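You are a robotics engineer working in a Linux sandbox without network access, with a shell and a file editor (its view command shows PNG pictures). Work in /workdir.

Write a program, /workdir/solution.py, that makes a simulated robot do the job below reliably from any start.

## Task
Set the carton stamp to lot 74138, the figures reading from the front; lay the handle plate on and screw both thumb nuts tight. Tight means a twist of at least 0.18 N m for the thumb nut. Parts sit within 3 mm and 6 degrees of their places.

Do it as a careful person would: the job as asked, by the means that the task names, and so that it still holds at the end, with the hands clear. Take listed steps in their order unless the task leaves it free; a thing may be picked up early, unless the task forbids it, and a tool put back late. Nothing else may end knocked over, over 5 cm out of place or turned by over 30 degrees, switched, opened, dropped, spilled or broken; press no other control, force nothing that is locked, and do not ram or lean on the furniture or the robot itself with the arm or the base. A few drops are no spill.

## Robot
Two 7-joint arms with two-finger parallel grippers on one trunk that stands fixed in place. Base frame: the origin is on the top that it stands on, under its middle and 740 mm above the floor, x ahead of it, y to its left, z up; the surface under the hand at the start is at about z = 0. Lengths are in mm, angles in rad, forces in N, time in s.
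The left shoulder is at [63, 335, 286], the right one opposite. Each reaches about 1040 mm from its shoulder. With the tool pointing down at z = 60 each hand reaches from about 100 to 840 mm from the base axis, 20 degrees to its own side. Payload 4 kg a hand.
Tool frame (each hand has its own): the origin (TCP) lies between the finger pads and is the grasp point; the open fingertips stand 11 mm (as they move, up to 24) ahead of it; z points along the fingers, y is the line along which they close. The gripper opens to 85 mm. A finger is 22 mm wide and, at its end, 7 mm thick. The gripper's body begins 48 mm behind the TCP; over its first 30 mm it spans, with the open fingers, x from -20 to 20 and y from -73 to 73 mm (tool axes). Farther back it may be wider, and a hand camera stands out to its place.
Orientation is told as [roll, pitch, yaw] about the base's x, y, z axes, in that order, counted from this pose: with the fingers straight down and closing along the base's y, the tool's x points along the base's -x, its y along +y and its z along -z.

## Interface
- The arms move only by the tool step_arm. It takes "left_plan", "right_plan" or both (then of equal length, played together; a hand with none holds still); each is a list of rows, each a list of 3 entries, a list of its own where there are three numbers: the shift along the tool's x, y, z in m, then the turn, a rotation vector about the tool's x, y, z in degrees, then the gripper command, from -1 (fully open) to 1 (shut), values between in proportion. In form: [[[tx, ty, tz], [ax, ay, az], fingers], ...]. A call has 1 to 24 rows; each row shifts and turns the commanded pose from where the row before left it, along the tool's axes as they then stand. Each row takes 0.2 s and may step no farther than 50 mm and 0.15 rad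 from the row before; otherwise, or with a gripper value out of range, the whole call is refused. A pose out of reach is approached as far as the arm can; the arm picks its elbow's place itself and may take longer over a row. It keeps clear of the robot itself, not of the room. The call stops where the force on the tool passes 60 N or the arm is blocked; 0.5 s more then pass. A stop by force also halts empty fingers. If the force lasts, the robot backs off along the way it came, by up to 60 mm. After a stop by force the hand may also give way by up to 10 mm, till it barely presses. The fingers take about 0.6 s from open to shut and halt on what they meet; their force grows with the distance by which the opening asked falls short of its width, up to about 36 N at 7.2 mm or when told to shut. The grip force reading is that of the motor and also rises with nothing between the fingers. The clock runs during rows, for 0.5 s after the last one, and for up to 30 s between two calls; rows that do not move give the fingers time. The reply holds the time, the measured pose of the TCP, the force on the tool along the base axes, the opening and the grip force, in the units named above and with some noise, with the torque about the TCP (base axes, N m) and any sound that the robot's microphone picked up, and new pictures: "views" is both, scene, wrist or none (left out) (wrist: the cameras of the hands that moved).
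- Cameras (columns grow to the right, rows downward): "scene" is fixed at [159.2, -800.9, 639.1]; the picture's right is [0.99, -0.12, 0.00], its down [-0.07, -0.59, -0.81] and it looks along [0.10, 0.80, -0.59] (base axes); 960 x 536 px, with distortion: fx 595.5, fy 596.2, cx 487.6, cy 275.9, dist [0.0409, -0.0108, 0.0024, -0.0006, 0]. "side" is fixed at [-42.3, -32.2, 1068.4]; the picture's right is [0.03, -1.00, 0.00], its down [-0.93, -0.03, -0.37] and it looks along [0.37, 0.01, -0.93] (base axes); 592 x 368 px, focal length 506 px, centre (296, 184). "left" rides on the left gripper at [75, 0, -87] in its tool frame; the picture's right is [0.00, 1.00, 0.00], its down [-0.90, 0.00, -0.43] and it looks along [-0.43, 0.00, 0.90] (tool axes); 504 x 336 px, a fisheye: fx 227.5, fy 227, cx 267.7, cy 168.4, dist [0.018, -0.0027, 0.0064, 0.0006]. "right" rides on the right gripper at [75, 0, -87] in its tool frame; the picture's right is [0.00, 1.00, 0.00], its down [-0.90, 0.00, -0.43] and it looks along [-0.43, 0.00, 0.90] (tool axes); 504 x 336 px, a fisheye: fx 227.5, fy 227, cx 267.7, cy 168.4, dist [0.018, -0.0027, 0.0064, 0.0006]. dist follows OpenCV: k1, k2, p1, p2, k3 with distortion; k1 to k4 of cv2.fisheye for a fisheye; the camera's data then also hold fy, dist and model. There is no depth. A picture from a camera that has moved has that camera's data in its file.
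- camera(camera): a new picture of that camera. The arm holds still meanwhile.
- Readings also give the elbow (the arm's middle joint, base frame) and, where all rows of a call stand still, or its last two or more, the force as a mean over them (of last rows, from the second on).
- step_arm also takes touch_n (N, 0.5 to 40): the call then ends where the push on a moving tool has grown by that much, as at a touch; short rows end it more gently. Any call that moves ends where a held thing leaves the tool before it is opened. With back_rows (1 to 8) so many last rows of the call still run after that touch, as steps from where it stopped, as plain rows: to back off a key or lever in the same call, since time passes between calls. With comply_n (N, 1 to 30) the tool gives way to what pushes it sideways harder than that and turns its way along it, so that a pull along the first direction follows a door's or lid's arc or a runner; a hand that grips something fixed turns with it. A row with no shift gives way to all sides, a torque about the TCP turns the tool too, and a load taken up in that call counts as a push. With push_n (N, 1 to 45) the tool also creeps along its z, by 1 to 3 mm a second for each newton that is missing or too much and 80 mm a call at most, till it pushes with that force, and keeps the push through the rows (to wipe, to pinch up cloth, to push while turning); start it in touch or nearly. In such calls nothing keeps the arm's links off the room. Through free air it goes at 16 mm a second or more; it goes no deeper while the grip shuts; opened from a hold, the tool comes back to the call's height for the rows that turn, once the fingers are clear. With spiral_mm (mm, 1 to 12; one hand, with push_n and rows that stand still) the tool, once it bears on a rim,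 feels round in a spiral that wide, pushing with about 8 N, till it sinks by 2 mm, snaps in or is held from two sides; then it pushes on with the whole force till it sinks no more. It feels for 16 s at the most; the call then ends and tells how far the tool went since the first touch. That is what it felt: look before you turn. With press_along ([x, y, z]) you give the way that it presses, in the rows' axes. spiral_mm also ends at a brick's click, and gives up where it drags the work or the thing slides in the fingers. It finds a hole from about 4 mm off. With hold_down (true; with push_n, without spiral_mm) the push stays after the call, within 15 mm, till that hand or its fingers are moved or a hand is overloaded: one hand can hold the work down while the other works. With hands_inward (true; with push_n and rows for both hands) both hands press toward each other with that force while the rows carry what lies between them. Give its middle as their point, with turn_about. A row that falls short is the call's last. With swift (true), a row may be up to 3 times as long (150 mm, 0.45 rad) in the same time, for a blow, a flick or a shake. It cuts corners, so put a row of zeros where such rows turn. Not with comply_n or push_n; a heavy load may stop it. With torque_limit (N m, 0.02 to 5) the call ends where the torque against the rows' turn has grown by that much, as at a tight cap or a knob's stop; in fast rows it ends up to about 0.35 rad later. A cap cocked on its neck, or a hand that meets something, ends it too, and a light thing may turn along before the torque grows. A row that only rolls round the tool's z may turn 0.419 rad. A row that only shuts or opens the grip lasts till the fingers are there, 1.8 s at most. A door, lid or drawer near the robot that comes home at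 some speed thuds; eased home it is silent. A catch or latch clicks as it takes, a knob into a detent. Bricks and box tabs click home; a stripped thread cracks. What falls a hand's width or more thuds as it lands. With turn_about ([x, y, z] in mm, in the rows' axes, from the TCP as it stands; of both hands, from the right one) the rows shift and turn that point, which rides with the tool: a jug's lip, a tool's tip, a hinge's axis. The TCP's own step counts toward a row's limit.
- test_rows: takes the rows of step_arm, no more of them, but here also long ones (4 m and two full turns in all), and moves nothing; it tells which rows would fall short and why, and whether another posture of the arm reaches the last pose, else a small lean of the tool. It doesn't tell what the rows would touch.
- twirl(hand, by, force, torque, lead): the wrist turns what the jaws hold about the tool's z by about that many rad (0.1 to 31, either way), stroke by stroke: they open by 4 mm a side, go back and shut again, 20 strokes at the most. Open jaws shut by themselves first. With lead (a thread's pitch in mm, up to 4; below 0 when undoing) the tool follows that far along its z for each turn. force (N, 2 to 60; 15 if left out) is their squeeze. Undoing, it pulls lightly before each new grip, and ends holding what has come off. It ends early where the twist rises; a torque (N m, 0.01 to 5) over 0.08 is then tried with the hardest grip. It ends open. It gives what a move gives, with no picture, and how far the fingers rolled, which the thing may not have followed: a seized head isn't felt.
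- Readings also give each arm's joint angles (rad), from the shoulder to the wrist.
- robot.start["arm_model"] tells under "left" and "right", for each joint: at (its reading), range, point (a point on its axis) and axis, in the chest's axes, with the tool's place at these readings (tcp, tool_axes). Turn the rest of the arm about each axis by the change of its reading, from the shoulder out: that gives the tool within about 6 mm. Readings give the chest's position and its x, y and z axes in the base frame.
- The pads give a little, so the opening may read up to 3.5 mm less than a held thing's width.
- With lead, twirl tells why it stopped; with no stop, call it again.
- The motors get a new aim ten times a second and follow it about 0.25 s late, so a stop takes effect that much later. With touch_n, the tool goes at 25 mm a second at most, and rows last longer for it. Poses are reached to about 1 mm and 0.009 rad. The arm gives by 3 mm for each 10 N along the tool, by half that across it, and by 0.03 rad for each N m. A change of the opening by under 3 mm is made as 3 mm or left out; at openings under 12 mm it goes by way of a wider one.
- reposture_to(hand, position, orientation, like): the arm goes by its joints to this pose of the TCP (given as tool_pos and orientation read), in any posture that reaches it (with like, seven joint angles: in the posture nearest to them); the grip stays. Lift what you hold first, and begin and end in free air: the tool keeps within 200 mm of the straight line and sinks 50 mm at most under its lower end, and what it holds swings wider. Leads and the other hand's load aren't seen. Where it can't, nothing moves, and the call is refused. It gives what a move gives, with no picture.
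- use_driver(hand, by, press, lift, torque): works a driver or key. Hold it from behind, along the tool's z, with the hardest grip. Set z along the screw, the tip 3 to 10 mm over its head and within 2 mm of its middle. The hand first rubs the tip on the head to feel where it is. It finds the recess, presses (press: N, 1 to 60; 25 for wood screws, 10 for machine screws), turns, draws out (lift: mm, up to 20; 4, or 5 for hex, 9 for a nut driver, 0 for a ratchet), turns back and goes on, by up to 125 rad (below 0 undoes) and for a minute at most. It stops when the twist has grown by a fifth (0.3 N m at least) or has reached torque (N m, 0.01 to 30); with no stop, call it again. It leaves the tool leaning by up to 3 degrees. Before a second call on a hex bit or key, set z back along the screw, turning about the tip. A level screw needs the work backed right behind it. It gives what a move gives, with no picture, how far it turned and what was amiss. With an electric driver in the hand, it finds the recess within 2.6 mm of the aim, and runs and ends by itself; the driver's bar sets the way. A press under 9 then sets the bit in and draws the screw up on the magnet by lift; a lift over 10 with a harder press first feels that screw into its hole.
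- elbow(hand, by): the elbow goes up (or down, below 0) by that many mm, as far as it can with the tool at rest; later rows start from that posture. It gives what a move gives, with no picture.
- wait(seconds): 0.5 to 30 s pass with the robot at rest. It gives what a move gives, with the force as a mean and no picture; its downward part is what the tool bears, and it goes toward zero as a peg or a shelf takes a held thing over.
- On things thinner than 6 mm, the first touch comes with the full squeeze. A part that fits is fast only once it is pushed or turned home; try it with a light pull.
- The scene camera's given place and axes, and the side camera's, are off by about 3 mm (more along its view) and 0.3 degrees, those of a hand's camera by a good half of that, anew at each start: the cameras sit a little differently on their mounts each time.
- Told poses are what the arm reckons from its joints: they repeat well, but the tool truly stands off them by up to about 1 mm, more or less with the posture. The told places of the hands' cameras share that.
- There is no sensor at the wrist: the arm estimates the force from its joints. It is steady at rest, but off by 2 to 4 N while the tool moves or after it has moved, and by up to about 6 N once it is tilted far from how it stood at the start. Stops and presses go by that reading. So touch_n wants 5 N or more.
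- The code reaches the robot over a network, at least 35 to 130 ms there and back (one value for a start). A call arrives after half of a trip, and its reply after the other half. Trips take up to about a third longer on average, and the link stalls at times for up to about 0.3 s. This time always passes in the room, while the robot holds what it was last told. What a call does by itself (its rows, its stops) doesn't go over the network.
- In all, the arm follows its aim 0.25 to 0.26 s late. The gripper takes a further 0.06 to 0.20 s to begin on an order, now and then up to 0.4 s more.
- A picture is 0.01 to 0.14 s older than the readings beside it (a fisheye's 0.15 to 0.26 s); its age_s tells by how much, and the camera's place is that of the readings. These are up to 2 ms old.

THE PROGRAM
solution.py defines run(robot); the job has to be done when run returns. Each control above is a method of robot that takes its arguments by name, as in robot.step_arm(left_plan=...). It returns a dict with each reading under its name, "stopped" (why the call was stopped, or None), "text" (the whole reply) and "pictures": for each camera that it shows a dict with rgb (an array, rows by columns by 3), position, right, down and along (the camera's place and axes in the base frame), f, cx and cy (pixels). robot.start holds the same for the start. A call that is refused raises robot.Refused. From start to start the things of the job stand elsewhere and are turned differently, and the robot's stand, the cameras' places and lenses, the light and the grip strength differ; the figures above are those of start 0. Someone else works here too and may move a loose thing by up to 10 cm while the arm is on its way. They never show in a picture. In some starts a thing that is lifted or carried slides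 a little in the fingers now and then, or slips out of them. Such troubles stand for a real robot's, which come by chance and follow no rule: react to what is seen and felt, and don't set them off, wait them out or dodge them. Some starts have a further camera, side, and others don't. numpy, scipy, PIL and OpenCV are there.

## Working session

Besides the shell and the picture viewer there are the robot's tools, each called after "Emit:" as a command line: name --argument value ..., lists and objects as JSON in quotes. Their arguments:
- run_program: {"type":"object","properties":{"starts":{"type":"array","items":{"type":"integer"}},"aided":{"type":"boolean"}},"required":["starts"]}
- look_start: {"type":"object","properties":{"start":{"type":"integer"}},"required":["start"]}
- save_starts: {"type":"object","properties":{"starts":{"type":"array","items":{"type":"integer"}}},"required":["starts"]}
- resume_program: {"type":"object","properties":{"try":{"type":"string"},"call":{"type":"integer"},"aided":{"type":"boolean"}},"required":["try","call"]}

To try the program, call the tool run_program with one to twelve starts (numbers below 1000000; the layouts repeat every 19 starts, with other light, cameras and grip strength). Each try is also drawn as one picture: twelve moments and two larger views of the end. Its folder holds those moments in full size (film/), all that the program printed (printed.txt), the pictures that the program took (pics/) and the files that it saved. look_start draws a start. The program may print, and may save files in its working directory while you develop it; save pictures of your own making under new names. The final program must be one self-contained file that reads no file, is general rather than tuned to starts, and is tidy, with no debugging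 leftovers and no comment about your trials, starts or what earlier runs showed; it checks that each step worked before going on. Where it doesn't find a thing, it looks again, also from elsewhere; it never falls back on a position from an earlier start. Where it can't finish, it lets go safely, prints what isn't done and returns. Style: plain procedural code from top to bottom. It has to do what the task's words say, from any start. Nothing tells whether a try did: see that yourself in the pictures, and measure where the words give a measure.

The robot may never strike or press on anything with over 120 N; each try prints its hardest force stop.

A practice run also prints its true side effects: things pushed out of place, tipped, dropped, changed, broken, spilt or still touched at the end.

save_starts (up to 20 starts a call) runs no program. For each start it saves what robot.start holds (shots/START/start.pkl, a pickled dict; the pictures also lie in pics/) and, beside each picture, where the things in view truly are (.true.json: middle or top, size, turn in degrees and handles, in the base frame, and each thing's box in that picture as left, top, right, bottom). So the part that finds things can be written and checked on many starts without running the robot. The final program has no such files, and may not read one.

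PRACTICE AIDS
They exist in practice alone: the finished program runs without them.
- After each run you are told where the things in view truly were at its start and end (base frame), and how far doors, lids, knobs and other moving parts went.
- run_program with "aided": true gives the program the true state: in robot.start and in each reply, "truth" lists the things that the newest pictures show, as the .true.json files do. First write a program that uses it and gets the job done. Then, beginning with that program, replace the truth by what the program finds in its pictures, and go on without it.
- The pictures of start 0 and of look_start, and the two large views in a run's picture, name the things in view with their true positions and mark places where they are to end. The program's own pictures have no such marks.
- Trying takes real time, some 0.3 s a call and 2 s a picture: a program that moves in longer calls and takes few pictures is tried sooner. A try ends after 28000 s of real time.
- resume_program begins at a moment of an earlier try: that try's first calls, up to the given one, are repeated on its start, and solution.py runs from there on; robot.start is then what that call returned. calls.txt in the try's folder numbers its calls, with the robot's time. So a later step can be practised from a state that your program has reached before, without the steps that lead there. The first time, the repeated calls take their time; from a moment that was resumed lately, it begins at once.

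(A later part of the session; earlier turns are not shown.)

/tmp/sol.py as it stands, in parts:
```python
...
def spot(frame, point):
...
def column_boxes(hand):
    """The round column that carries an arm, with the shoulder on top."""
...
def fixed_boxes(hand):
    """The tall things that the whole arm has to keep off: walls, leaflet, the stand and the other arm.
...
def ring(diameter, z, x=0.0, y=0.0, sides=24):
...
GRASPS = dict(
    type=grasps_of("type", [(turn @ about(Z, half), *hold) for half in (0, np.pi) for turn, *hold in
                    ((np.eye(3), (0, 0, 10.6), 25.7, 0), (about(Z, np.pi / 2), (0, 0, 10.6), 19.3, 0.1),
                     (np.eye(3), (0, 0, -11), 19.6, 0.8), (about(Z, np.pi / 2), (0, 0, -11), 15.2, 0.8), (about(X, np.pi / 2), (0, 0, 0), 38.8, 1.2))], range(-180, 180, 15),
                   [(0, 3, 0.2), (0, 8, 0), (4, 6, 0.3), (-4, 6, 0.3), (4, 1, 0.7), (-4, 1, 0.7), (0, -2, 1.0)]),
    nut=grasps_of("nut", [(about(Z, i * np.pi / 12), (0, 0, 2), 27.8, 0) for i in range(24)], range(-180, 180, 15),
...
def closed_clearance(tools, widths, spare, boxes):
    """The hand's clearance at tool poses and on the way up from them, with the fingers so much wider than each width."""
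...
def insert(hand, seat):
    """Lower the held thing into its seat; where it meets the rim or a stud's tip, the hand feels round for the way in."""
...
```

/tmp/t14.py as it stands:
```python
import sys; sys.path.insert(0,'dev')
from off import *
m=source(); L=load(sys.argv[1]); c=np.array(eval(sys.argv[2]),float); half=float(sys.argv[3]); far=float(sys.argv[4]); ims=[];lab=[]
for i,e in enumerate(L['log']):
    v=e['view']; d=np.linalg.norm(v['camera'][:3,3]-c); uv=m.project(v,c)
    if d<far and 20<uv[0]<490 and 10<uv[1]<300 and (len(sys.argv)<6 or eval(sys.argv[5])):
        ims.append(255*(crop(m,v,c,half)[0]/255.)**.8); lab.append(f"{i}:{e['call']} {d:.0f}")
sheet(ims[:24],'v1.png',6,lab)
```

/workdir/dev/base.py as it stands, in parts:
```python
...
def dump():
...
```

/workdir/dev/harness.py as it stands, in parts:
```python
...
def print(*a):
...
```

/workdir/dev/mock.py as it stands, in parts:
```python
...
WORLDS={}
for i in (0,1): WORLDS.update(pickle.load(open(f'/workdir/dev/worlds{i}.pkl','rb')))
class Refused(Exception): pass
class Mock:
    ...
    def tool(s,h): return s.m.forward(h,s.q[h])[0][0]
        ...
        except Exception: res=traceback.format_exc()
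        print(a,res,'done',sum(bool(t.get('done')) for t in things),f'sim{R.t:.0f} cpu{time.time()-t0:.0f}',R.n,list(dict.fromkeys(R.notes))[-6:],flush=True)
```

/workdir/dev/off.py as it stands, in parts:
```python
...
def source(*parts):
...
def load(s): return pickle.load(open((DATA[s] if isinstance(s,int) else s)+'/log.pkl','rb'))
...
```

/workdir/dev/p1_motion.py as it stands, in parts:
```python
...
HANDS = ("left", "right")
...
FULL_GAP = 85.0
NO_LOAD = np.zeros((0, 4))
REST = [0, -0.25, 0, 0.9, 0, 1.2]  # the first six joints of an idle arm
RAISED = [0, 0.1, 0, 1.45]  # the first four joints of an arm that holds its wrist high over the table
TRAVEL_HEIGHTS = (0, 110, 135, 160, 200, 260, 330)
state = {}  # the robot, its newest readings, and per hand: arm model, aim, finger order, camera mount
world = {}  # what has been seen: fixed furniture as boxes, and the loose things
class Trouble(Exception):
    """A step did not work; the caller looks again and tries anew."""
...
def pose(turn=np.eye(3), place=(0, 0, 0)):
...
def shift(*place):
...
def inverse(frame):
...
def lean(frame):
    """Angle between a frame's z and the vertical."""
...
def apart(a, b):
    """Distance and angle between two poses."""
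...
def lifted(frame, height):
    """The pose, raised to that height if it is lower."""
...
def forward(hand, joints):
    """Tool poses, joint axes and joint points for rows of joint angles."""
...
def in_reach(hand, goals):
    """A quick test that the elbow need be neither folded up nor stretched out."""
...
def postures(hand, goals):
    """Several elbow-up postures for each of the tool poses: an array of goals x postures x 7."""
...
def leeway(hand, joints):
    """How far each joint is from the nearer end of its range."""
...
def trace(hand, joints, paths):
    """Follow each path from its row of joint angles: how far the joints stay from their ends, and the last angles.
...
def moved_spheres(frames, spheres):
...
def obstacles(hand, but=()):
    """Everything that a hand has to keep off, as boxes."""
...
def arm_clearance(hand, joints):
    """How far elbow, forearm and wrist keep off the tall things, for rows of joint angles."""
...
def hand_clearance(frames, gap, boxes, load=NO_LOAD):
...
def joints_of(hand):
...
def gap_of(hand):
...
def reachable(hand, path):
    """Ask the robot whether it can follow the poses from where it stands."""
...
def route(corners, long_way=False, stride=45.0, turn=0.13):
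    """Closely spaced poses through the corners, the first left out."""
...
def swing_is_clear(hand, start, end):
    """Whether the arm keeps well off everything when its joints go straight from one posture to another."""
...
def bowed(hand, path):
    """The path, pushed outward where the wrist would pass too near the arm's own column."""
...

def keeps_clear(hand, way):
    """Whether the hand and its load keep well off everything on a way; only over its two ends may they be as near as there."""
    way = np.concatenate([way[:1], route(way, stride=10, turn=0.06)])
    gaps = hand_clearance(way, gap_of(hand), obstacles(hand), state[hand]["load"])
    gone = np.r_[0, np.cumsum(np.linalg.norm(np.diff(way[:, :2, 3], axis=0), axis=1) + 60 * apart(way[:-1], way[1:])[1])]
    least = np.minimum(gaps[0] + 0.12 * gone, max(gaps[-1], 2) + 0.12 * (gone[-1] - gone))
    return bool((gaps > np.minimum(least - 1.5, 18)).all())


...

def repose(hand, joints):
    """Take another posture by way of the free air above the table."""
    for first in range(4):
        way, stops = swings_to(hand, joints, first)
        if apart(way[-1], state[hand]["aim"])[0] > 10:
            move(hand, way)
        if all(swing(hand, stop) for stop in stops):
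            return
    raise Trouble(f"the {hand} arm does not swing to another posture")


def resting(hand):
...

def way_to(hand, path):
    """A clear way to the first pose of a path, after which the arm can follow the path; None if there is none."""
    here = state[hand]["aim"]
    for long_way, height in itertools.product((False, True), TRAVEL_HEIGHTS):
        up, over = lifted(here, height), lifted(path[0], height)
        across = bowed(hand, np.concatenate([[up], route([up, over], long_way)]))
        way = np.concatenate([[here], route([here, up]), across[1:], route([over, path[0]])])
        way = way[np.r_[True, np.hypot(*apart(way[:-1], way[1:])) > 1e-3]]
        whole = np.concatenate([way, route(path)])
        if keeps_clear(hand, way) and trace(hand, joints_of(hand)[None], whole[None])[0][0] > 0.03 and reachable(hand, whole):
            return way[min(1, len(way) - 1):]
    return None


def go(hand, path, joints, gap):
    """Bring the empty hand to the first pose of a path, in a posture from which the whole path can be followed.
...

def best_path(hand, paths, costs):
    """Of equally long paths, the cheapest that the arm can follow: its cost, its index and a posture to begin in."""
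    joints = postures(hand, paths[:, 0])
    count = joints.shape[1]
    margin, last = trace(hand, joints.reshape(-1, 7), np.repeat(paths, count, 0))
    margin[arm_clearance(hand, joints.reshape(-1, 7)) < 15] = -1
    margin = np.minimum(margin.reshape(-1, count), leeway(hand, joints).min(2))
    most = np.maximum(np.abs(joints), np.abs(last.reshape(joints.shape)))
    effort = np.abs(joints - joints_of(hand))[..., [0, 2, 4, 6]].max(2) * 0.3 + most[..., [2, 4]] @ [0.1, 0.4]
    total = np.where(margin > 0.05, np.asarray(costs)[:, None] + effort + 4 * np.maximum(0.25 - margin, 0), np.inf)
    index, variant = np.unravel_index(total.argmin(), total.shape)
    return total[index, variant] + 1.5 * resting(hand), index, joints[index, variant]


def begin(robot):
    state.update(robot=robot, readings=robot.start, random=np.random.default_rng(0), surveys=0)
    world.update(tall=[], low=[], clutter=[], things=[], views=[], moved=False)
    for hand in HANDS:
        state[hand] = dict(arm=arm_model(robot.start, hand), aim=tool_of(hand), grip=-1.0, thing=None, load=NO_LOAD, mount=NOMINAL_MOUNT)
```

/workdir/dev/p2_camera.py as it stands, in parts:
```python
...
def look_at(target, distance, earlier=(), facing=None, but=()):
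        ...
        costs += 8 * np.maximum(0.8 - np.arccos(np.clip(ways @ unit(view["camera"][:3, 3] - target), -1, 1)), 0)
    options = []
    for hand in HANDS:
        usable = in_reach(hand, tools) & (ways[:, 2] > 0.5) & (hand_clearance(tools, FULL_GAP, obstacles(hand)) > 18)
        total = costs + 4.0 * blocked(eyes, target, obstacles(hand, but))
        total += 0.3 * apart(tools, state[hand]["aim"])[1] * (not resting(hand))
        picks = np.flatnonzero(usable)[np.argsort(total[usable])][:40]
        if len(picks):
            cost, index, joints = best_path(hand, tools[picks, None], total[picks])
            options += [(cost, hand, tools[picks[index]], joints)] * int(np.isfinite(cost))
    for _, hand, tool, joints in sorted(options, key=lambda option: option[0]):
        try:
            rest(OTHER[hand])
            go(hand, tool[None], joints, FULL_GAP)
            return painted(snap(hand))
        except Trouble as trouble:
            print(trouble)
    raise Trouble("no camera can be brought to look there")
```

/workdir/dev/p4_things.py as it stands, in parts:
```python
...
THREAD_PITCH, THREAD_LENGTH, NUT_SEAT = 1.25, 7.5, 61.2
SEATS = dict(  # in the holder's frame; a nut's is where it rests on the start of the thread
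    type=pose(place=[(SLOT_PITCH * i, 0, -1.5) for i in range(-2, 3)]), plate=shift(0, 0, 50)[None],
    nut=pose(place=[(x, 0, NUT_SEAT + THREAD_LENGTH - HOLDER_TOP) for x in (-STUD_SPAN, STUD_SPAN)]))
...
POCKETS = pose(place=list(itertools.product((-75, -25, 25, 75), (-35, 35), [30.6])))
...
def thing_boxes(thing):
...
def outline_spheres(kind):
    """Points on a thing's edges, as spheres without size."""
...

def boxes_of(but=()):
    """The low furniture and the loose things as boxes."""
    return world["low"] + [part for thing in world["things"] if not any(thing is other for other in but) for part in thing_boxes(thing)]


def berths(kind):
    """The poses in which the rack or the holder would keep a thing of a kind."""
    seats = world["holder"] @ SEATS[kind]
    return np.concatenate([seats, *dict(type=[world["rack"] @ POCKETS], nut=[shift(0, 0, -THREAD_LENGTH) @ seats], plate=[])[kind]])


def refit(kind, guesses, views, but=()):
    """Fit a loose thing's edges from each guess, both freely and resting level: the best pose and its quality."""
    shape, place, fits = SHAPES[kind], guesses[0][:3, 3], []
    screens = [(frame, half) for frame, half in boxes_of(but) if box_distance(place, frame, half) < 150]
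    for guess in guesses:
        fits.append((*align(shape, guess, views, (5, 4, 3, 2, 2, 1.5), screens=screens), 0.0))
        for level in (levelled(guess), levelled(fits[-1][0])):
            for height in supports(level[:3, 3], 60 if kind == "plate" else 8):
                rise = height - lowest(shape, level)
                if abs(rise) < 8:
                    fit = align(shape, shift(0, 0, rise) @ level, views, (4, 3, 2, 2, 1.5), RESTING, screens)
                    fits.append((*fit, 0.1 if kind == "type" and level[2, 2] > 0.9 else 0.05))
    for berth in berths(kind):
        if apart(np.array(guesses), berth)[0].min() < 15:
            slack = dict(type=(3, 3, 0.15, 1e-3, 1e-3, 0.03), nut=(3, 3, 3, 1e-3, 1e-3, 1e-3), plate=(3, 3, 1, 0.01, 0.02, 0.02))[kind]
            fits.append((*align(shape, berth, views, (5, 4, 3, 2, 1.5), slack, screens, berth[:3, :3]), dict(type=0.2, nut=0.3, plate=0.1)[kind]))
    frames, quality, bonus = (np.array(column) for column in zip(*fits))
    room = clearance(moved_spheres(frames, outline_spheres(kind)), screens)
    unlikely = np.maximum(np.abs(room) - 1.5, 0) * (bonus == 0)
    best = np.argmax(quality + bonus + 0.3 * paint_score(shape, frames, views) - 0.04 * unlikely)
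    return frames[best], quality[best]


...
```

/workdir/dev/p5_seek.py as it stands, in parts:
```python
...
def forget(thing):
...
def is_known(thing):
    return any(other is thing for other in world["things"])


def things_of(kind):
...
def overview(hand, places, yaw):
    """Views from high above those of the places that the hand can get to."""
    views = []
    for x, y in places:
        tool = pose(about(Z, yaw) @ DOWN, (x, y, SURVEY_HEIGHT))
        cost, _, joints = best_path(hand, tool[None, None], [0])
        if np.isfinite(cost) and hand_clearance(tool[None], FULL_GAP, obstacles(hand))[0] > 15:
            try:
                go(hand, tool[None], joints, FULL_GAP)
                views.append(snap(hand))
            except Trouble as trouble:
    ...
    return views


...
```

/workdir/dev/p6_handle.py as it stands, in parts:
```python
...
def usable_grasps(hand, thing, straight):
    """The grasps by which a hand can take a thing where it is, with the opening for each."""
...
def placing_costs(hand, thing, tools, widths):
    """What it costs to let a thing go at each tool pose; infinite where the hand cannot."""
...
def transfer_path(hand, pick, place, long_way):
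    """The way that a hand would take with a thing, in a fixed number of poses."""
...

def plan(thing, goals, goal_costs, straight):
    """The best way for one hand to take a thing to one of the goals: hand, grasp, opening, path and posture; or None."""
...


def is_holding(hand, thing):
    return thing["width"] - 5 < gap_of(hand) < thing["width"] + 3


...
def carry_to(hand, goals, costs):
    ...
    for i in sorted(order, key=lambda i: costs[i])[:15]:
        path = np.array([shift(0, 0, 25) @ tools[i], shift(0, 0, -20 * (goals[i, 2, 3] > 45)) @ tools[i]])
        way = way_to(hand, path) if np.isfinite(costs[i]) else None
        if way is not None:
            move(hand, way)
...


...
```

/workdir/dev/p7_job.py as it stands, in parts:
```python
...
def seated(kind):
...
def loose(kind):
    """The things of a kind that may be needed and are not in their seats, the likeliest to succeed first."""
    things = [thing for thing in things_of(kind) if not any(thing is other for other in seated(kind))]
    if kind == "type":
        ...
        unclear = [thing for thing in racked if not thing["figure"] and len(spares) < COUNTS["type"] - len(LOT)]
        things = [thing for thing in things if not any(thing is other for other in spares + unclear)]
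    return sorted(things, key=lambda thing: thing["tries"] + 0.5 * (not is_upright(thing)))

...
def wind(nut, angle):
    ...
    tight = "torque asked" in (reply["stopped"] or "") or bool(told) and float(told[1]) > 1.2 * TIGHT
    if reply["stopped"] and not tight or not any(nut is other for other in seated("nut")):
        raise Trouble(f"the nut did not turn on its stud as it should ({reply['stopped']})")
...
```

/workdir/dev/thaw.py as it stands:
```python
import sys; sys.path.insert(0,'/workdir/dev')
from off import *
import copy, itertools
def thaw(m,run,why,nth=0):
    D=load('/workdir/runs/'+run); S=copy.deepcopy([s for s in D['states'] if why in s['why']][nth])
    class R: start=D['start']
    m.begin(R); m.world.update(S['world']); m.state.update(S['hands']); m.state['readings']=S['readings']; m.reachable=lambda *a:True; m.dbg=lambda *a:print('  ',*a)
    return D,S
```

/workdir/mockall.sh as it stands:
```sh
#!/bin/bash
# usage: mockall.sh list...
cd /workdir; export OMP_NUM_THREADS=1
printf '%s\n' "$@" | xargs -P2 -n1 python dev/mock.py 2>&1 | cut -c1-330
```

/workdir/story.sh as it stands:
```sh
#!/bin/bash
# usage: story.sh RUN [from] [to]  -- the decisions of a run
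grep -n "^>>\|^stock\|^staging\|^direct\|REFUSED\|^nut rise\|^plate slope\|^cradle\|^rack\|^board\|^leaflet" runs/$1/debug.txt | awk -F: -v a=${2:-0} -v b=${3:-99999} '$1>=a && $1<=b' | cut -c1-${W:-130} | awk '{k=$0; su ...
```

```bash
cd /workdir; cp -r dev dev_old5; python - <<'E'
import re
def sub(path, old, new):
    s=open(path).read(); assert s.count(old)==1,(path,old,s.count(old)); open(path,'w').write(s.replace(old,new))
p='dev/p1_motion.py'
s=open(p).read()
a=s.index('def keeps_clear'); b=s.index('def repose')
s=s[:a]+'''def keeps_clear(hand, way, gap, load):
    """Whether the hand and its load keep well off everything on a way; only over its two ends may they be as near as there."""
    way = np.concatenate([way[:1], route(way, stride=10, turn=0.06)])
    gaps = hand_clearance(way, gap, obstacles(hand), load)
    gone = np.r_[0, np.cumsum(np.linalg.norm(np.diff(way[:, :2, 3], axis=0), axis=1) + 60 * apart(way[:-1], way[1:])[1])]
    least = np.minimum(gaps[0] + 0.12 * gone, max(gaps[-1], 2) + 0.12 * (gone[-1] - gone))
    return bool((gaps > np.minimum(least - 1.5, 18)).all())


def climbed(hand, frame, height, gap, load):
    """The pose at that height to which the tool best rises: straight above, or aside where that keeps it clearer."""
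    asides = np.vstack([np.zeros(3)] + [ring(span, 0, sides=12) for span in (80, 160, 260)])
    tops = pose(place=asides) @ lifted(frame, height)
    gaps = hand_clearance(np.linspace(frame[None], tops, 8), gap, obstacles(hand), load)
    needed = np.linspace(min(gaps[0, 0] - 0.5, 20), 22, 8)[:, None]
    return tops[np.argmax(np.minimum(gaps - needed, 0).min(0) - np.linalg.norm(asides, axis=1) / 200)]


def retreats(hand, joints, gap):
    """Postures in the free air that the empty hand can take from a posture, each with the way there."""
    here, eased = forward(hand, [joints, np.r_[joints[:6], np.clip(joints[6], -2.6, 2.6)]])[0]
    if here[2, 3] > 600:
        yield joints, here[None]
        return
    homeward = state[hand]["arm"]["points"][0] * [0, 0.3, 0] + 340 * X
    for first, height, share in ((110, 170, 0), (170, 260, 0), (110, 200, 0.25), (110, 260, 0.5), (170, 260, 0.5), (110, 330, 1)):
        corner = climbed(hand, here, first, gap, NO_LOAD)
        end = lifted(pose(eased[:3, :3], corner[:3, 3] + share * (homeward - corner[:3, 3]) * [1, 1, 0]), height)
        way = np.concatenate([[here], route([here, corner, end])])
        if hand_clearance(end[None], FULL_GAP, obstacles(hand))[0] > 20 and keeps_clear(hand, way, gap, NO_LOAD):
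            margin, after = trace(hand, joints[None], way[None])
            if margin[0] > 0:
                yield after[0], way[1:]


def swings_to(hand, joints, first):
    """A retreat and the postures to swing through from there to that of another retreat, trying one kind of detour first."""
    pairs = list(itertools.product(retreats(hand, joints_of(hand), gap_of(hand)), retreats(hand, joints, gap_of(hand))))
    for detour, ((start, way), (end, _)) in itertools.product(np.roll(range(4), -first), pairs):
        between = [[], [np.r_[RAISED, 0, 1.3, (start[6] + end[6]) / 2]], [np.r_[RAISED, start[4:]], np.r_[RAISED, end[4:]]],
                   [np.r_[REST[:4], start[4:]], np.r_[REST[:4], end[4:]]]][detour]
        stops = [start, *between, end]
        if all(swing_is_clear(hand, a, b) for a, b in zip(stops, stops[1:])):
            return way, stops[1:]
    raise Trouble(f"the {hand} arm finds no way to another posture")


'''+s[b:]
a=s.index('def way_to'); b=s.index('def go(')
s=s[:a]+'''def ways(hand, here, joints, path, gap, load):
    """Clear ways from a pose and posture to the first pose of a path, after which the arm can follow the path."""
    for long_way, height in itertools.product((False, True), TRAVEL_HEIGHTS):
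        up, over = (climbed(hand, end, height, gap, load) if height else end for end in (here, path[0]))
        across = bowed(hand, np.concatenate([[up], route([up, over], long_way)]))
        way = np.concatenate([[here], route([here, up]), across[1:], route([over, path[0]])])
        way = way[np.r_[True, np.hypot(*apart(way[:-1], way[1:])) > 1e-3]]
        if keeps_clear(hand, way, gap, load) and trace(hand, joints[None], np.concatenate([way, route(path)])[None])[0][0] > 0.03:
            yield way[min(1, len(way) - 1):]


def way_to(hand, path):
    """A way that the robot agrees to, from where the hand is to the first pose of a path; None if there is none."""
    clear = ways(hand, state[hand]["aim"], joints_of(hand), path, gap_of(hand), state[hand]["load"])
    return next((way for way in clear if reachable(hand, np.concatenate([way, route(path)]))), None)


'''+s[b:]
a=s.index('def best_path'); b=s.index('def begin(')
s=s[:a]+'''def best_paths(hand, paths, costs, gaps):
    """Of equally long paths, those that the arm can enter and follow, the cheapest first: cost, index and first posture."""
    joints = postures(hand, paths[:, 0])
    count = joints.shape[1]
    margin, last = trace(hand, joints.reshape(-1, 7), np.repeat(paths, count, 0))
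    margin[arm_clearance(hand, joints.reshape(-1, 7)) < 15] = -1
    margin = np.minimum(margin.reshape(-1, count), leeway(hand, joints).min(2))
    most = np.maximum(np.abs(joints), np.abs(last.reshape(joints.shape)))
    effort = np.abs(joints - joints_of(hand))[..., [0, 2, 4, 6]].max(2) * 0.3 + most[..., [2, 4]] @ [0.1, 0.4]
    total = np.where(margin > 0.05, np.asarray(costs)[:, None] + effort + 4 * np.maximum(0.25 - margin, 0), np.inf)
    for index in np.argsort(total.min(1))[:8]:
        cost, first = total[index].min(), joints[index, total[index].argmin()]
        if np.isfinite(cost) and any(retreats(hand, first, gaps[index])):
            yield cost + 1.5 * resting(hand), index, first


'''+s[b:]
open(p,'w').write(s)

sub('dev/p2_camera.py','''            cost, index, joints = best_path(hand, tools[picks, None], total[picks])
            options += [(cost, hand, tools[picks[index]], joints)] * int(np.isfinite(cost))
''','''            best = itertools.islice(best_paths(hand, tools[picks, None], total[picks], [FULL_GAP] * len(picks)), 2)
            options += [(cost, hand, tools[picks[index]], joints) for cost, index, joints in best]
''')
sub('dev/p5_seek.py','''        cost, _, joints = best_path(hand, tool[None, None], [0])
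        if np.isfinite(cost) and hand_clearance(tool[None], FULL_GAP, obstacles(hand))[0] > 15:
            try:
''','''        if hand_clearance(tool[None], FULL_GAP, obstacles(hand))[0] < 15:
            continue
        for _, _, joints in best_paths(hand, tool[None, None], [0], [FULL_GAP]):
            try:
''')
sub('dev/p4_things.py','''def berths(kind):
    """The poses in which the rack or the holder would keep a thing of a kind."""
    seats = world["holder"] @ SEATS[kind]
    return np.concatenate([seats, *dict(type=[world["rack"] @ POCKETS], nut=[shift(0, 0, -THREAD_LENGTH) @ seats], plate=[])[kind]])
''','''def berths(kind, but):
    """The poses in which the rack or the holder would keep a thing of a kind, as far as no other has been seen there."""
    seats = world["holder"] @ SEATS[kind]
    further = dict(type=world["rack"] @ POCKETS, nut=shift(0, 0, -THREAD_LENGTH) @ seats, plate=[])[kind]
    others = [other["frame"] for other in things_of(kind) if other["views"] and not among(other, but)]
    return [berth for berth in [*seats, *further] if all(apart(berth, other)[0] > 11 for other in others)]
''')
sub('dev/p4_things.py','for berth in berths(kind):','for berth in berths(kind, but):')
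sub('dev/p4_things.py','''def boxes_of(but=()):
    """The low furniture and the loose things as boxes."""
    return world["low"] + [part for thing in world["things"] if not any(thing is other for other in but) for part in thing_boxes(thing)]
''','''def among(thing, things):
    return any(thing is other for other in things)


def boxes_of(but=()):
    """The low furniture and the loose things as boxes."""
    return world["low"] + [part for thing in world["things"] if not among(thing, but) for part in thing_boxes(thing)]
''')
sub('dev/p5_seek.py','return any(other is thing for other in world["things"])','return among(thing, world["things"])')
sub('dev/p7_job.py','if not any(thing is other for other in seated(kind))]','if not among(thing, seated(kind))]')
sub('dev/p7_job.py','if not any(thing is other for other in spares + unclear)]','if not among(thing, spares + unclear)]')
sub('dev/p7_job.py','not any(nut is other for other in seated("nut"))','not among(nut, seated("nut"))')

p='dev/p6_handle.py'
s=open(p).read()
a=s.index('def plan('); b=s.index('def is_holding')
s=s[:a]+'''def landing(tool, goal):
    """The path by which a held thing comes down on its goal; over the holder it goes on into the seat."""
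    return np.array([shift(0, 0, 25) @ tool, shift(0, 0, -20 * (goal[2, 3] > 45)) @ tool])


def plan_for(hand, thing, goals, goal_costs, straight):
    """The best way for a hand to take a thing to one of the goals: grasp, opening, path, posture and cost; or None."""
    frames, widths, openings, costs = usable_grasps(hand, thing, straight)
    costs = costs + 0.7 * int(thing["tries"]) * (state["random"].random(len(costs)) + state["random"].random())
    picks, places, loads = thing["frame"] @ frames, goals[:, None] @ frames, moved_spheres(inverse(frames), outline_spheres(thing["kind"]))
    costs = goal_costs[:, None] + costs + 0.5 * (np.pi - lean(places)) + 0.2 * apart(picks, places)[1]
    pairs = np.argwhere((places[..., 2, 2] < -0.35) & in_reach(hand, places))
    pairs = pairs[hand_clearance(places[tuple(pairs.T)], 30, []) > 0] if len(pairs) else pairs
    pairs = pairs[np.argsort(costs[tuple(pairs.T)])][:4000]
    for first in range(0, len(pairs), 400):
        goal, grasp = pairs[first:first + 400].T
        total = costs[goal, grasp] + placing_costs(hand, thing, places[goal, grasp], widths[grasp])
        order = [i for i in np.argsort(total) if np.isfinite(total[i])]
        order = [i for rank, i in enumerate(order) if (grasp[order[:rank]] == grasp[i]).sum() < 6][:24]
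        if not order:
            continue
        goal, grasp, total = (np.tile(column[order], 2) for column in (goal, grasp, total))
        long_way = np.arange(len(total)) >= len(order)
        paths = np.array([transfer_path(hand, *ends) for ends in zip(picks[grasp], places[goal, grasp], long_way)])
        gaps = np.array([hand_clearance(path[4:-4], 30, obstacles(hand, [thing]), load).min() for path, load in zip(paths, loads[grasp])])
        for cost, i, joints in best_paths(hand, paths, total + 0.5 * long_way + 4 * (gaps < 18), openings[grasp]):
            if can_carry(hand, thing, paths[i, 0], joints, landing(places[goal[i], grasp[i]], goals[goal[i]]), widths[grasp[i]], loads[grasp[i]]):
                return dict(cost=cost, hand=hand, grasp=frames[grasp[i]], width=widths[grasp[i]], opening=openings[grasp[i]],
                            goal=goals[goal[i]], path=paths[i], joints=joints)
    return None


def can_carry(hand, thing, *journey):
    """Whether there will be a way for the hand once it has taken the thing up."""
    things = world["things"]
    forget(thing)
    way = next(ways(hand, *journey), None)
    world["things"] = things
    return way is not None


def plan(thing, goals, goal_costs, straight):
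    """The better of the two hands' plans, or None."""
    options = [plan_for(hand, thing, goals, goal_costs, straight) for hand in HANDS]
    return min(filter(None, options), key=lambda option: option["cost"], default=None)


'''+s[b:]
open(p,'w').write(s)
sub(p,'''        path = np.array([shift(0, 0, 25) @ tools[i], shift(0, 0, -20 * (goals[i, 2, 3] > 45)) @ tools[i]])
        way = way_to(hand, path) if np.isfinite(costs[i]) else None
''','''        way = way_to(hand, landing(tools[i], goals[i])) if np.isfinite(costs[i]) else None
''')
E
grep -n "best_path(\|keeps_clear(" dev/p*.py | cut -c1-150; sed -i 's/R=m.retreats(h,j); print(.retreats.,len(R), len(m.retreats(h,m.joints_of(h))))/R=list(m.retreats(h,j,ch["opening"])); print("retreats",len(R))/' /tmp/t18.py; time python /tmp/t18.py 013_start12 1 "(180,406)"; python /tmp/t18.py 013_start7 1 "(208,243)"
```

```text
dev/p1_motion.py:431:def keeps_clear(hand, way, gap, load):
dev/p1_motion.py:460:        if hand_clearance(end[None], FULL_GAP, obstacles(hand))[0] > 20 and keeps_clear(hand, way, gap, NO_LOAD):
dev/p1_motion.py:508:        if keeps_clear(hand, way, gap, load) and trace(hand, joints[None], np.concatenate([way, route(path)])[None])[0][0] > 0.03
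[[ -1.    -0.    -0.04 179.78]
 [ -0.04  -0.     1.   406.63]
 [ -0.     1.     0.    12.82]
 [  0.     0.     0.     1.  ]] 2
left [-0.02 -0.25 -0.01  0.9  -0.03  1.2  -1.99] [ 59.9 330.  157.6] [24]
right [ 0.4   0.57 -0.77  2.15  0.66  0.67 -1.1 ] [  59.9 -330.   157.6] [16]
[[140.0, -160.0], [300.0, -480.0], [360.0, -480.0], [400.0, -440.0], [400.0, -380.0], [400.0, -320.0], [400.0, -260.0], [460.0, -460.0], [460.0, -400.0], [460.0, -340.0], [460.0, -280.0], [500.0, -240.0], [520.0, -480.0], [520.0, -420.0], [520.0, -360.0], [520.0, -300.0]]
None
{'cost': np.float64(10.219198995683232), 'hand': 'right', 'width': np.float64(19.3), 'opening': np.float64(39.3), 'joints': array([ 1.26,  1.13, -0.38,  0.78,  0.34,  1.02,  0.08])}
[[ -0.04   1.    -0.01 179.56]
 [  0.97   0.04   0.26 411.61]
 [  0.26   0.    -0.97  83.79]
 [  0.     0.     0.     1.  ]]
hand clear [11.75] full [7.4] arm [21.57] gap now 39.1
retreats 6
[ 1.2   1.02 -0.41  0.74  0.31  1.18  0.15] [214.2  391.61 170.  ] [21.74] [30.]
[ 1.16  0.96 -0.43  0.56  0.29  1.4   0.23] [248.82 371.57 259.98] [30.] [30.]
[ 0.97  0.72 -0.48  1.27  0.28  0.97  0.18] [245.65 268.95 200.  ] [30.] [30.]
[ 0.68  0.46 -0.58  1.54  0.16  0.98  0.36] [277.1 146.3 260. ] [30.] [30.]
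[ 0.63  0.46 -0.58  1.54  0.15  0.98  0.41] [294.42 136.3  260.  ] [30.] [30.]
[-0.1   0.07 -0.62  1.76 -0.21  1.21  1.16] [340.01 -99.01 329.99] [30.] [30.]
[[  0.     0.29  -0.96 208.11]
 [  0.    -0.96  -0.29 242.93]
 [ -1.    -0.    -0.     9.66]
 [  0.     0.     0.     1.  ]] 2
left [-0.03 -0.25 -0.01  0.9  -0.02  1.2  -2.  ] [ 59.87 330.02 157.6 ] [33]
right [ 0.74  0.59  0.13  1.36 -0.08  1.2   0.45] [  60.13 -329.98  157.6 ] [103]
[[140.0, 140.0], [180.0, -180.0], [180.0, 180.0], [200.0, 240.0], [220.0, -140.0], [220.0, -80.0], [220.0, -20.0], [220.0, 40.0], [220.0, 100.0], [220.0, 300.0], [280.0, 480.0], [340.0, 480.0], [400.0, 480.0], [460.0, 440.0], [480.0, 380.0], [520.0, 420.0]]
{'cost': np.float64(6.19224096767312), 'hand': 'right', 'width': np.float64(25.7), 'opening': np.float64(45.7), 'joints': array([ 1.59,  0.81, -0.02,  1.57,  0.79,  0.78,  1.25])}
[[ -0.83  -0.29   0.48 187.79]
 [ -0.26   0.96   0.15 236.66]
 [ -0.5    0.    -0.87  78.15]
 [  0.     0.     0.     1.  ]]
hand clear [3.84] full [3.84] arm [16.04] gap now 46.4
retreats 4
[ 1.51  0.42 -0.06  1.85  0.73  0.85  1.38] [210.84 126.76 200.  ] [30.] [30.]
[ 1.37  0.18 -0.07  1.97  0.65  0.87  1.6 ] [253.89  51.51 260.  ] [30.] [30.]
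[ 1.3   0.19 -0.08  1.96  0.65  0.85  1.65] [273.89  51.51 260.  ] [30.] [30.]
[ 1.13 -0.17  0.15  2.07  0.46  0.87  2.23] [340. -99. 330.] [30.] [30.]
{'cost': np.float64(4.2454400512469945), 'hand': 'right', 'width': np.float64(25.7), 'opening': np.float64(45.7), 'joints': array([ 1.32,  0.87, -0.03,  1.27,  0.02,  1.01, -1.05])}
[[  0.96   0.29   0.   197.98]
 [  0.29  -0.96   0.   239.81]
 [  0.    -0.    -1.    81.01]
 [  0.     0.     0.     1.  ]]
hand clear [30.] full [30.] arm [30.] gap now 46.4
retreats 6
[ 1.32  0.77 -0.03  1.16  0.02  1.21 -1.05] [197.98 239.81 170.  ] [30.] [30.]
[ 1.32  0.71 -0.03  0.98  0.02  1.46 -1.04] [197.98 239.8  259.99] [30.] [30.]
[ 1.2   0.58 -0.04  1.42  0.02  1.15 -0.94] [233.49 155.1  200.  ] [30.] [30.]
[ 1.06  0.38 -0.03  1.54  0.01  1.22 -0.8 ] [268.99  70.4  260.  ] [30.] [30.]
[ 1.07  0.38 -0.03  1.54  0.01  1.22 -0.8 ] [268.99  70.4  260.  ] [30.] [30.]
[ 0.74  0.13  0.06  1.65 -0.01  1.37 -0.38] [340.   -99.   329.99] [30.] [30.]
real	0m2.836s
user	0m2.895s
sys	0m0.211s
```

```bash
cd /workdir; cat > dev/mkworlds2.py <<'E'
import sys; sys.path.insert(0,'dev')
from off import *
N=dict(seven='7',four='4',one='1',three='3',eight='8',zero='0',two='2',five='5')
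m=source(); out={}
for d in sorted(glob.glob('runs/01[23]_start*')):
    if not os.path.exists(d+'/log.pkl'): continue
    D=load(d); s=int(d.split('start')[1])
    if not D.get('states'): continue
    S=[x for x in D['states'] if x['why']=='step'][0]; W=S['world']
    T=[t for e in D['log'] if e['call']<=S['call'] for t in e['truth'] or [] if t['name'].startswith('figure')]
    things=[]
    for t in W['things']:
        fig=None
        if t['kind']=='type':
            u=min(T,key=lambda u:np.linalg.norm(u['centre']-t['frame'][:3,3])); fig=N[u['name'].split()[1]]
        things.append(dict(kind=t['kind'],frame=t['frame'],figure=fig))
    ok=len(things)==11 and len({t['figure'] for t in things})==9
    print(d,ok)
    if ok: out[s]=dict(start=D['start'],world={k:W[k] for k in('holder','rack','tall','low','clutter')},things=things)
pickle.dump(out,open('dev/worlds2.pkl','wb'))
E
python dev/mkworlds2.py; sed -i 's/for i in (0,1): WORLDS/for i in (0,1,2): WORLDS/' dev/mock.py
python - <<'E'
s=open('/workdir/dev/mock.py').read()
s=s.replace("""        print(a,res,'done',sum(bool(t.get('done')) for t in things),f'sim{R.t:.0f} cpu{time.time()-t0:.0f}',R.n,list(dict.fromkeys(R.notes))[-6:],flush=True)""",
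"""        import collections
        print(a,res,'done',sum(bool(t.get('done')) for t in things),f'sim{R.t:.0f} cpu{time.time()-t0:.0f} sw{R.n["swing"]}',' | '.join(f'{k[:46]}'+f' x{n}'*(n>1) for k,n in list(collections.Counter(R.notes).items())[-6:] if 'stamp is set' not in k),flush=True)""")
open('/workdir/dev/mock.py','w').write(s)
E
time ./mockall.sh $(seq 0 18)
```

```text
runs/012_start17 True
runs/012_start18 True
runs/012_start3 True
runs/012_start4 True
runs/012_start5 True
runs/012_start6 False
runs/013_start10 True
runs/013_start11 True
runs/013_start12 True
runs/013_start14 True
runs/013_start6 True
runs/013_start7 True
runs/013_start8 True
runs/013_start9 True
1 ran done 8 sim888 cpu43 sw14 
0 ran done 8 sim954 cpu55 sw31 the right arm cannot follow its path
2 ran done 8 sim909 cpu54 sw16 HIT-8.3@[401. 482. 330.] | the right arm cannot follow its path
3 ran done 8 sim879 cpu44 sw8 the left arm cannot follow its path
4 ran done 8 sim900 cpu51 sw12 the left arm cannot follow its path x3
5 ran done 8 sim914 cpu58 sw24 
7 ran done 8 sim859 cpu52 sw18 
6 ran done 8 sim991 cpu64 sw18 the left arm finds no way to another posture x6 | a type is missing; looking over the table agai | the right arm cannot follow its path
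8 ran done 8 sim761 cpu31 sw4 the right arm cannot follow its path
9 ran done 4 sim503 cpu43 sw18 no hand can take the type where it lies x34 | a type is missing; looking over the table agai x6 | Not done: set the types to 74138; lay the hand
10 ran done 8 sim849 cpu34 sw19 
11 ran done 8 sim786 cpu28 sw14 
Traceback (most recent call last):
  File "/workdir/dev/mock.py", line 112, in <module>
    m=source(); W=WORLDS[s]; things=copy.deepcopy(W['things'])
                  ~~~~~~^^^
KeyError: 13
12 ran done 8 sim895 cpu43 sw4 
14 ran done 8 sim863 cpu40 sw17 the left arm cannot follow its path x2
Traceback (most recent call last):
  File "/workdir/dev/mock.py", line 112, in <module>
    m=source(); W=WORLDS[s]; things=copy.deepcopy(W['things'])
                  ~~~~~~^^^
KeyError: 16
17 ran done 8 sim774 cpu26 sw22 the right arm cannot follow its path x2
15 ran done 8 sim942 cpu48 sw25 
18 ran done 8 sim861 cpu35 sw16 
real	6m34.474s
user	12m33.209s
sys	0m4.892s
```

```bash
cd /workdir; export OMP_NUM_THREADS=1; (python dev/mock.py -v 9 | grep -v "in hand\|holder\|DEPTH\|stock" | cut -c1-150 | uniq | head -30) > /tmp/m9.txt & (python dev/mock.py -v 6 | grep -v "in hand\|holder\|DEPTH\|stock" | cut -c1-150 | uniq | head -40) > /tmp/m6.txt; wait; cat /tmp/m9.txt /tmp/m6.txt; ./story.sh 013_start9 | head -40
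```

```text
   direct type 8 right 0.6 45.7
   direct type 3 right 0.8 45.7
   direct type 1 right 0.4 45.7
   >> no hand can take the type where it lies
   staging type left 3.4 1.5 1 39.3 19.3 [420.  240.   19.4] 0.0 [30. 60.]
   direct type 4 left 1.3 45.7
   >> no hand can take the type where it lies
   >> a type is missing; looking over the table again
   >> no hand can take the type where it lies
   >> a type is missing; looking over the table again
   >> no hand can take the type where it lies
   >> a type is missing; looking over the table again
   >> no hand can take the type where it lies
   >> a type is missing; looking over the table again
   >> no hand can take the type where it lies
   >> a type is missing; looking over the table again
   >> no hand can take the type where it lies
   >> a type is missing; looking over the table again
   >> no hand can take the type where it lies
   >> Not done: set the types to 74138; lay the handle plate on; screw the thumb nuts on; tighten the thumb nuts
9 ran done 4 sim503 cpu38 sw18 no hand can take the type where it lies x34 | a type is missing; looking over the table agai x6 | Not done: set the typ
   direct type 8 right 0.6 45.7
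   direct type 1 right 0.4 45.7
   staging type right 4.6 2.8 1 45.7 25.7 [220.    20.     9.65] 90.0 [1.29 0.  ]
   staging type right 7.9 3.7 1 46.8 38.8 [220.   -80.     9.65] 90.0 [15.51 15.  ]
   staging type right 7.9 4.1 1 35.2 15.2 [ 240.   -160.     12.85] 90.0 [45. 45.]
   staging type right 2.1 1.4 1 45.7 25.7 [220.   20.   19.4] 0.0 [30.02 60.  ]
   direct type 3 right 1.5 45.7
   staging type right 2.3 0.5 1 45.7 25.7 [220.  -60.   19.4] 0.0 [44.93 45.  ]
   direct type 4 right 0.5 45.7
   staging type left 5.4 1.7 1 39.3 19.3 [ 220.  -140.    19.4] 0.0 [30.05 60.  ]
   >> the left arm finds no way to another posture
   staging type left 7.0 3.1 1 39.3 19.3 [ 220.  -120.    19.4] 0.0 [30.05 60.  ]
   >> the left arm finds no way to another posture
   staging type left 7.5 3.3 1 39.3 19.3 [ 220.  -140.    19.4] 0.0 [30.05 60.  ]
   >> the left arm finds no way to another posture
   staging type left 7.3 4.7 1 39.3 19.3 [ 220.  -140.    19.4] 0.0 [30.05 60.  ]
   >> the left arm finds no way to another posture
   staging type left 9.7 4.8 1 39.3 19.3 [ 240.  -120.    19.4] 0.0 [30.05 60.  ]
   >> the left arm finds no way to another posture
   >> a type is missing; looking over the table again
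   staging type left 5.3 2.1 1 39.3 19.3 [ 220.  -140.    19.4] 0.0 [30.05 60.  ]
   >> the left arm finds no way to another posture
   staging type left 4.0 3.2 1 39.3 19.3 [220.    0.   19.4] 0.0 [30.05 60.  ]
   direct type 7 left 2.0 45.7
   staging plate right 7.4 2.9 1 52.0 32.0 [220.   -80.    15.33] 86.0 [0.   4.06]
   staging plate right 2.4 1.2 1 52.0 32.0 [ 220. -140.   32.] 0.0 [40.94 45.  ]
   direct plate None right 1.3 52.0
   direct nut None right 1.3 47.8
   nut rise 7.5
   nut rise 0.44999999999999574
   direct nut None right 1.4 47.8
   nut rise 0.44999999999999574
   nut rise 7.5
   nut rise 0.44999999999999574
   >> the right arm cannot follow its path
   plate slope -0.005581544270509125 [348.23 -70.61  78.  ]
   >> The stamp is set to lot 74138, with both nuts tight.
6 ran done 8 sim991 cpu49 sw18 the left arm finds no way to another posture x6 | a type is missing; looking over the table agai | the right arm cannot
18:cradle [296.8  -20.86  -0.86] -89.8 [0.6  0.76] [1.36 0.51]
19:board [ 306.89 -312.85   -0.7 ] -85.3 [0.61 0.81] [1.42 0.75 0.71 0.74]
20:rack [280.29 235.23  -1.25] -88.2 [0.54 0.38] [0.92 0.66 0.51 0.57]
21:leaflet [ 454.86 -111.86    0.85] -80.6 [0.56 0.41] [0.97 0.55 0.47 0.3  0.34 0.32]
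29:stock plate [ 331.99 -353.54   49.94] 0 None 1.6 True
36:stock nut [ 256.82 -252.81   15.54] 0 None 2.05 True
41:stock nut [ 365.16 -207.81   15.51] 0 None 1.9 True
49:stock type [249.19 159.48  30.63] 0 8 1.17 True
55:stock type [314.15 311.66  30.65] 0 0 1.15 True
59:stock type [319.28 161.91  30.63] 0 2 1.15 True
63:stock type [247.41 209.56  30.61] 0 3 1.14 True
69:stock type [244.17 309.41  30.61] 0 1 1.06 True
73:stock type [245.86 259.44  30.62] 0 5 1.03 True
77:stock type [204.01 301.64  12.49] 81 None 1.02 True
85:stock type [411.59 246.02  12.89] 90 None 0.98 True
86:direct type 8 right 0.4 45.7
120:direct type 3 right 0.5 45.7
159:direct type 1 right 0.6 45.7
193:>> no hand can take the type where it lies
202:staging type left 3.4 1.1 1 39.3 19.3 [420.  240.   19.4] 0.0 [30. 60.]
234:direct type 4 left 1.3 45.7
269:staging type right 8.9 3.3 1 58.8 38.8 [420.   260.    12.85] 90.0 [7.94 0.  ]
301:staging type right 3.1 1.9 1 39.3 19.3 [200.  -80.   19.4] 0.0 [31.22 60.  ]
329:direct type 7 right 1.6 45.7
363:direct plate None right 0.8 52.0
396:direct nut None left 2.3 47.8
433:nut rise 7.455627126196944
452:nut rise 1.0069516446584075
453:direct nut None left 0.7 47.8
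486:nut rise 1.0069516446584075
487:nut rise 7.511674739910987
513:nut rise 1.0069516446584075
514:nut rise 1.7567255850150545
515:nut rise 1.0069516446584075
516:nut rise 1.7567255850150545
602:plate slope -0.11329786519627646 [298.35 -18.8   78.71]
605:>> The stamp is set to lot 74138, with both nuts tight.
```

```bash
cd /workdir; cat > /tmp/t19.py <<'E'
import sys; sys.path.insert(0,'dev')
from thaw import *
np.set_printoptions(precision=2,suppress=True,linewidth=170)
m=source(); D,S=thaw(m,sys.argv[1],sys.argv[4],int(sys.argv[2]))
p=np.array(eval(sys.argv[3]))
t=min(m.world['things'],key=lambda t:np.linalg.norm(t['frame'][:2,3]-p)); print(t['frame'], t['tries']); t['tries']=0
print('rack',m.spot(m.inverse(m.world['rack']),t['frame'][:3,3]))
for h in m.HANDS:
    G=m.GRASPS[t['kind']]; tools=t['frame']@G['frames']; k=(tools[:,2,2]<-.35); print(h,'down',k.sum(),'reach',(k&m.in_reach(h,tools)).sum())
    k&=m.in_reach(h,tools)
    for name,B in (('tall',m.fixed_boxes(h)+m.column_boxes(h)),('low',m.world['low']),('all',m.obstacles(h,[t]))):
        g=m.closed_clearance(tools[k],G['widths'][k],8,B); print('  ',name,(g>1).sum(),(g>-1).sum(),np.sort(g)[-5:])
    f,w,o,c=m.usable_grasps(h,t,False); print('  usable',len(f))
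    for i in range(min(len(f),12)):
        T=t['frame']@f[i]; hov=m.shift(0,0,50)@T; P=m.postures(h,hov[None])[0]
        print('    ',w[i],o[i],round(c[i],1),T[:3,2],T[:3,1],'lee',m.leeway(h,P).min(1).max().round(2),'arm',m.arm_clearance(h,P).max().round(),[len(list(m.retreats(h,q,o[i]))) for q in P[:2]])
E
python /tmp/t19.py 013_start9 0 "(204,302)" "no hand can"; python /tmp/t14.py runs/013_start9 "(204,302,12)" 60 260 "e['call']<275"
```

```text
[[  1.    -0.    -0.   204.01]
 [  0.     0.15  -0.99 301.64]
 [  0.     0.99   0.15  12.49]
 [  0.     0.     0.     1.  ]] 1
rack [-68.82 -74.13  12.47]
left down 324 reach 136
   tall 34 49 [8.23 9.45 9.45 9.49 9.49]
   low 0 7 [-0.58 -0.18 -0.18  0.93  0.93]
   all 0 0 [-8.77 -6.54 -6.54 -6.16 -6.16]
  usable 0
right down 324 reach 146
   tall 71 76 [12.73 13.76 13.76 15.26 15.26]
   low 17 33 [4.31 5.27 5.27 5.84 5.84]
   all 0 0 [-3.27 -2.53 -2.53 -2.51 -2.51]
  usable 0
```

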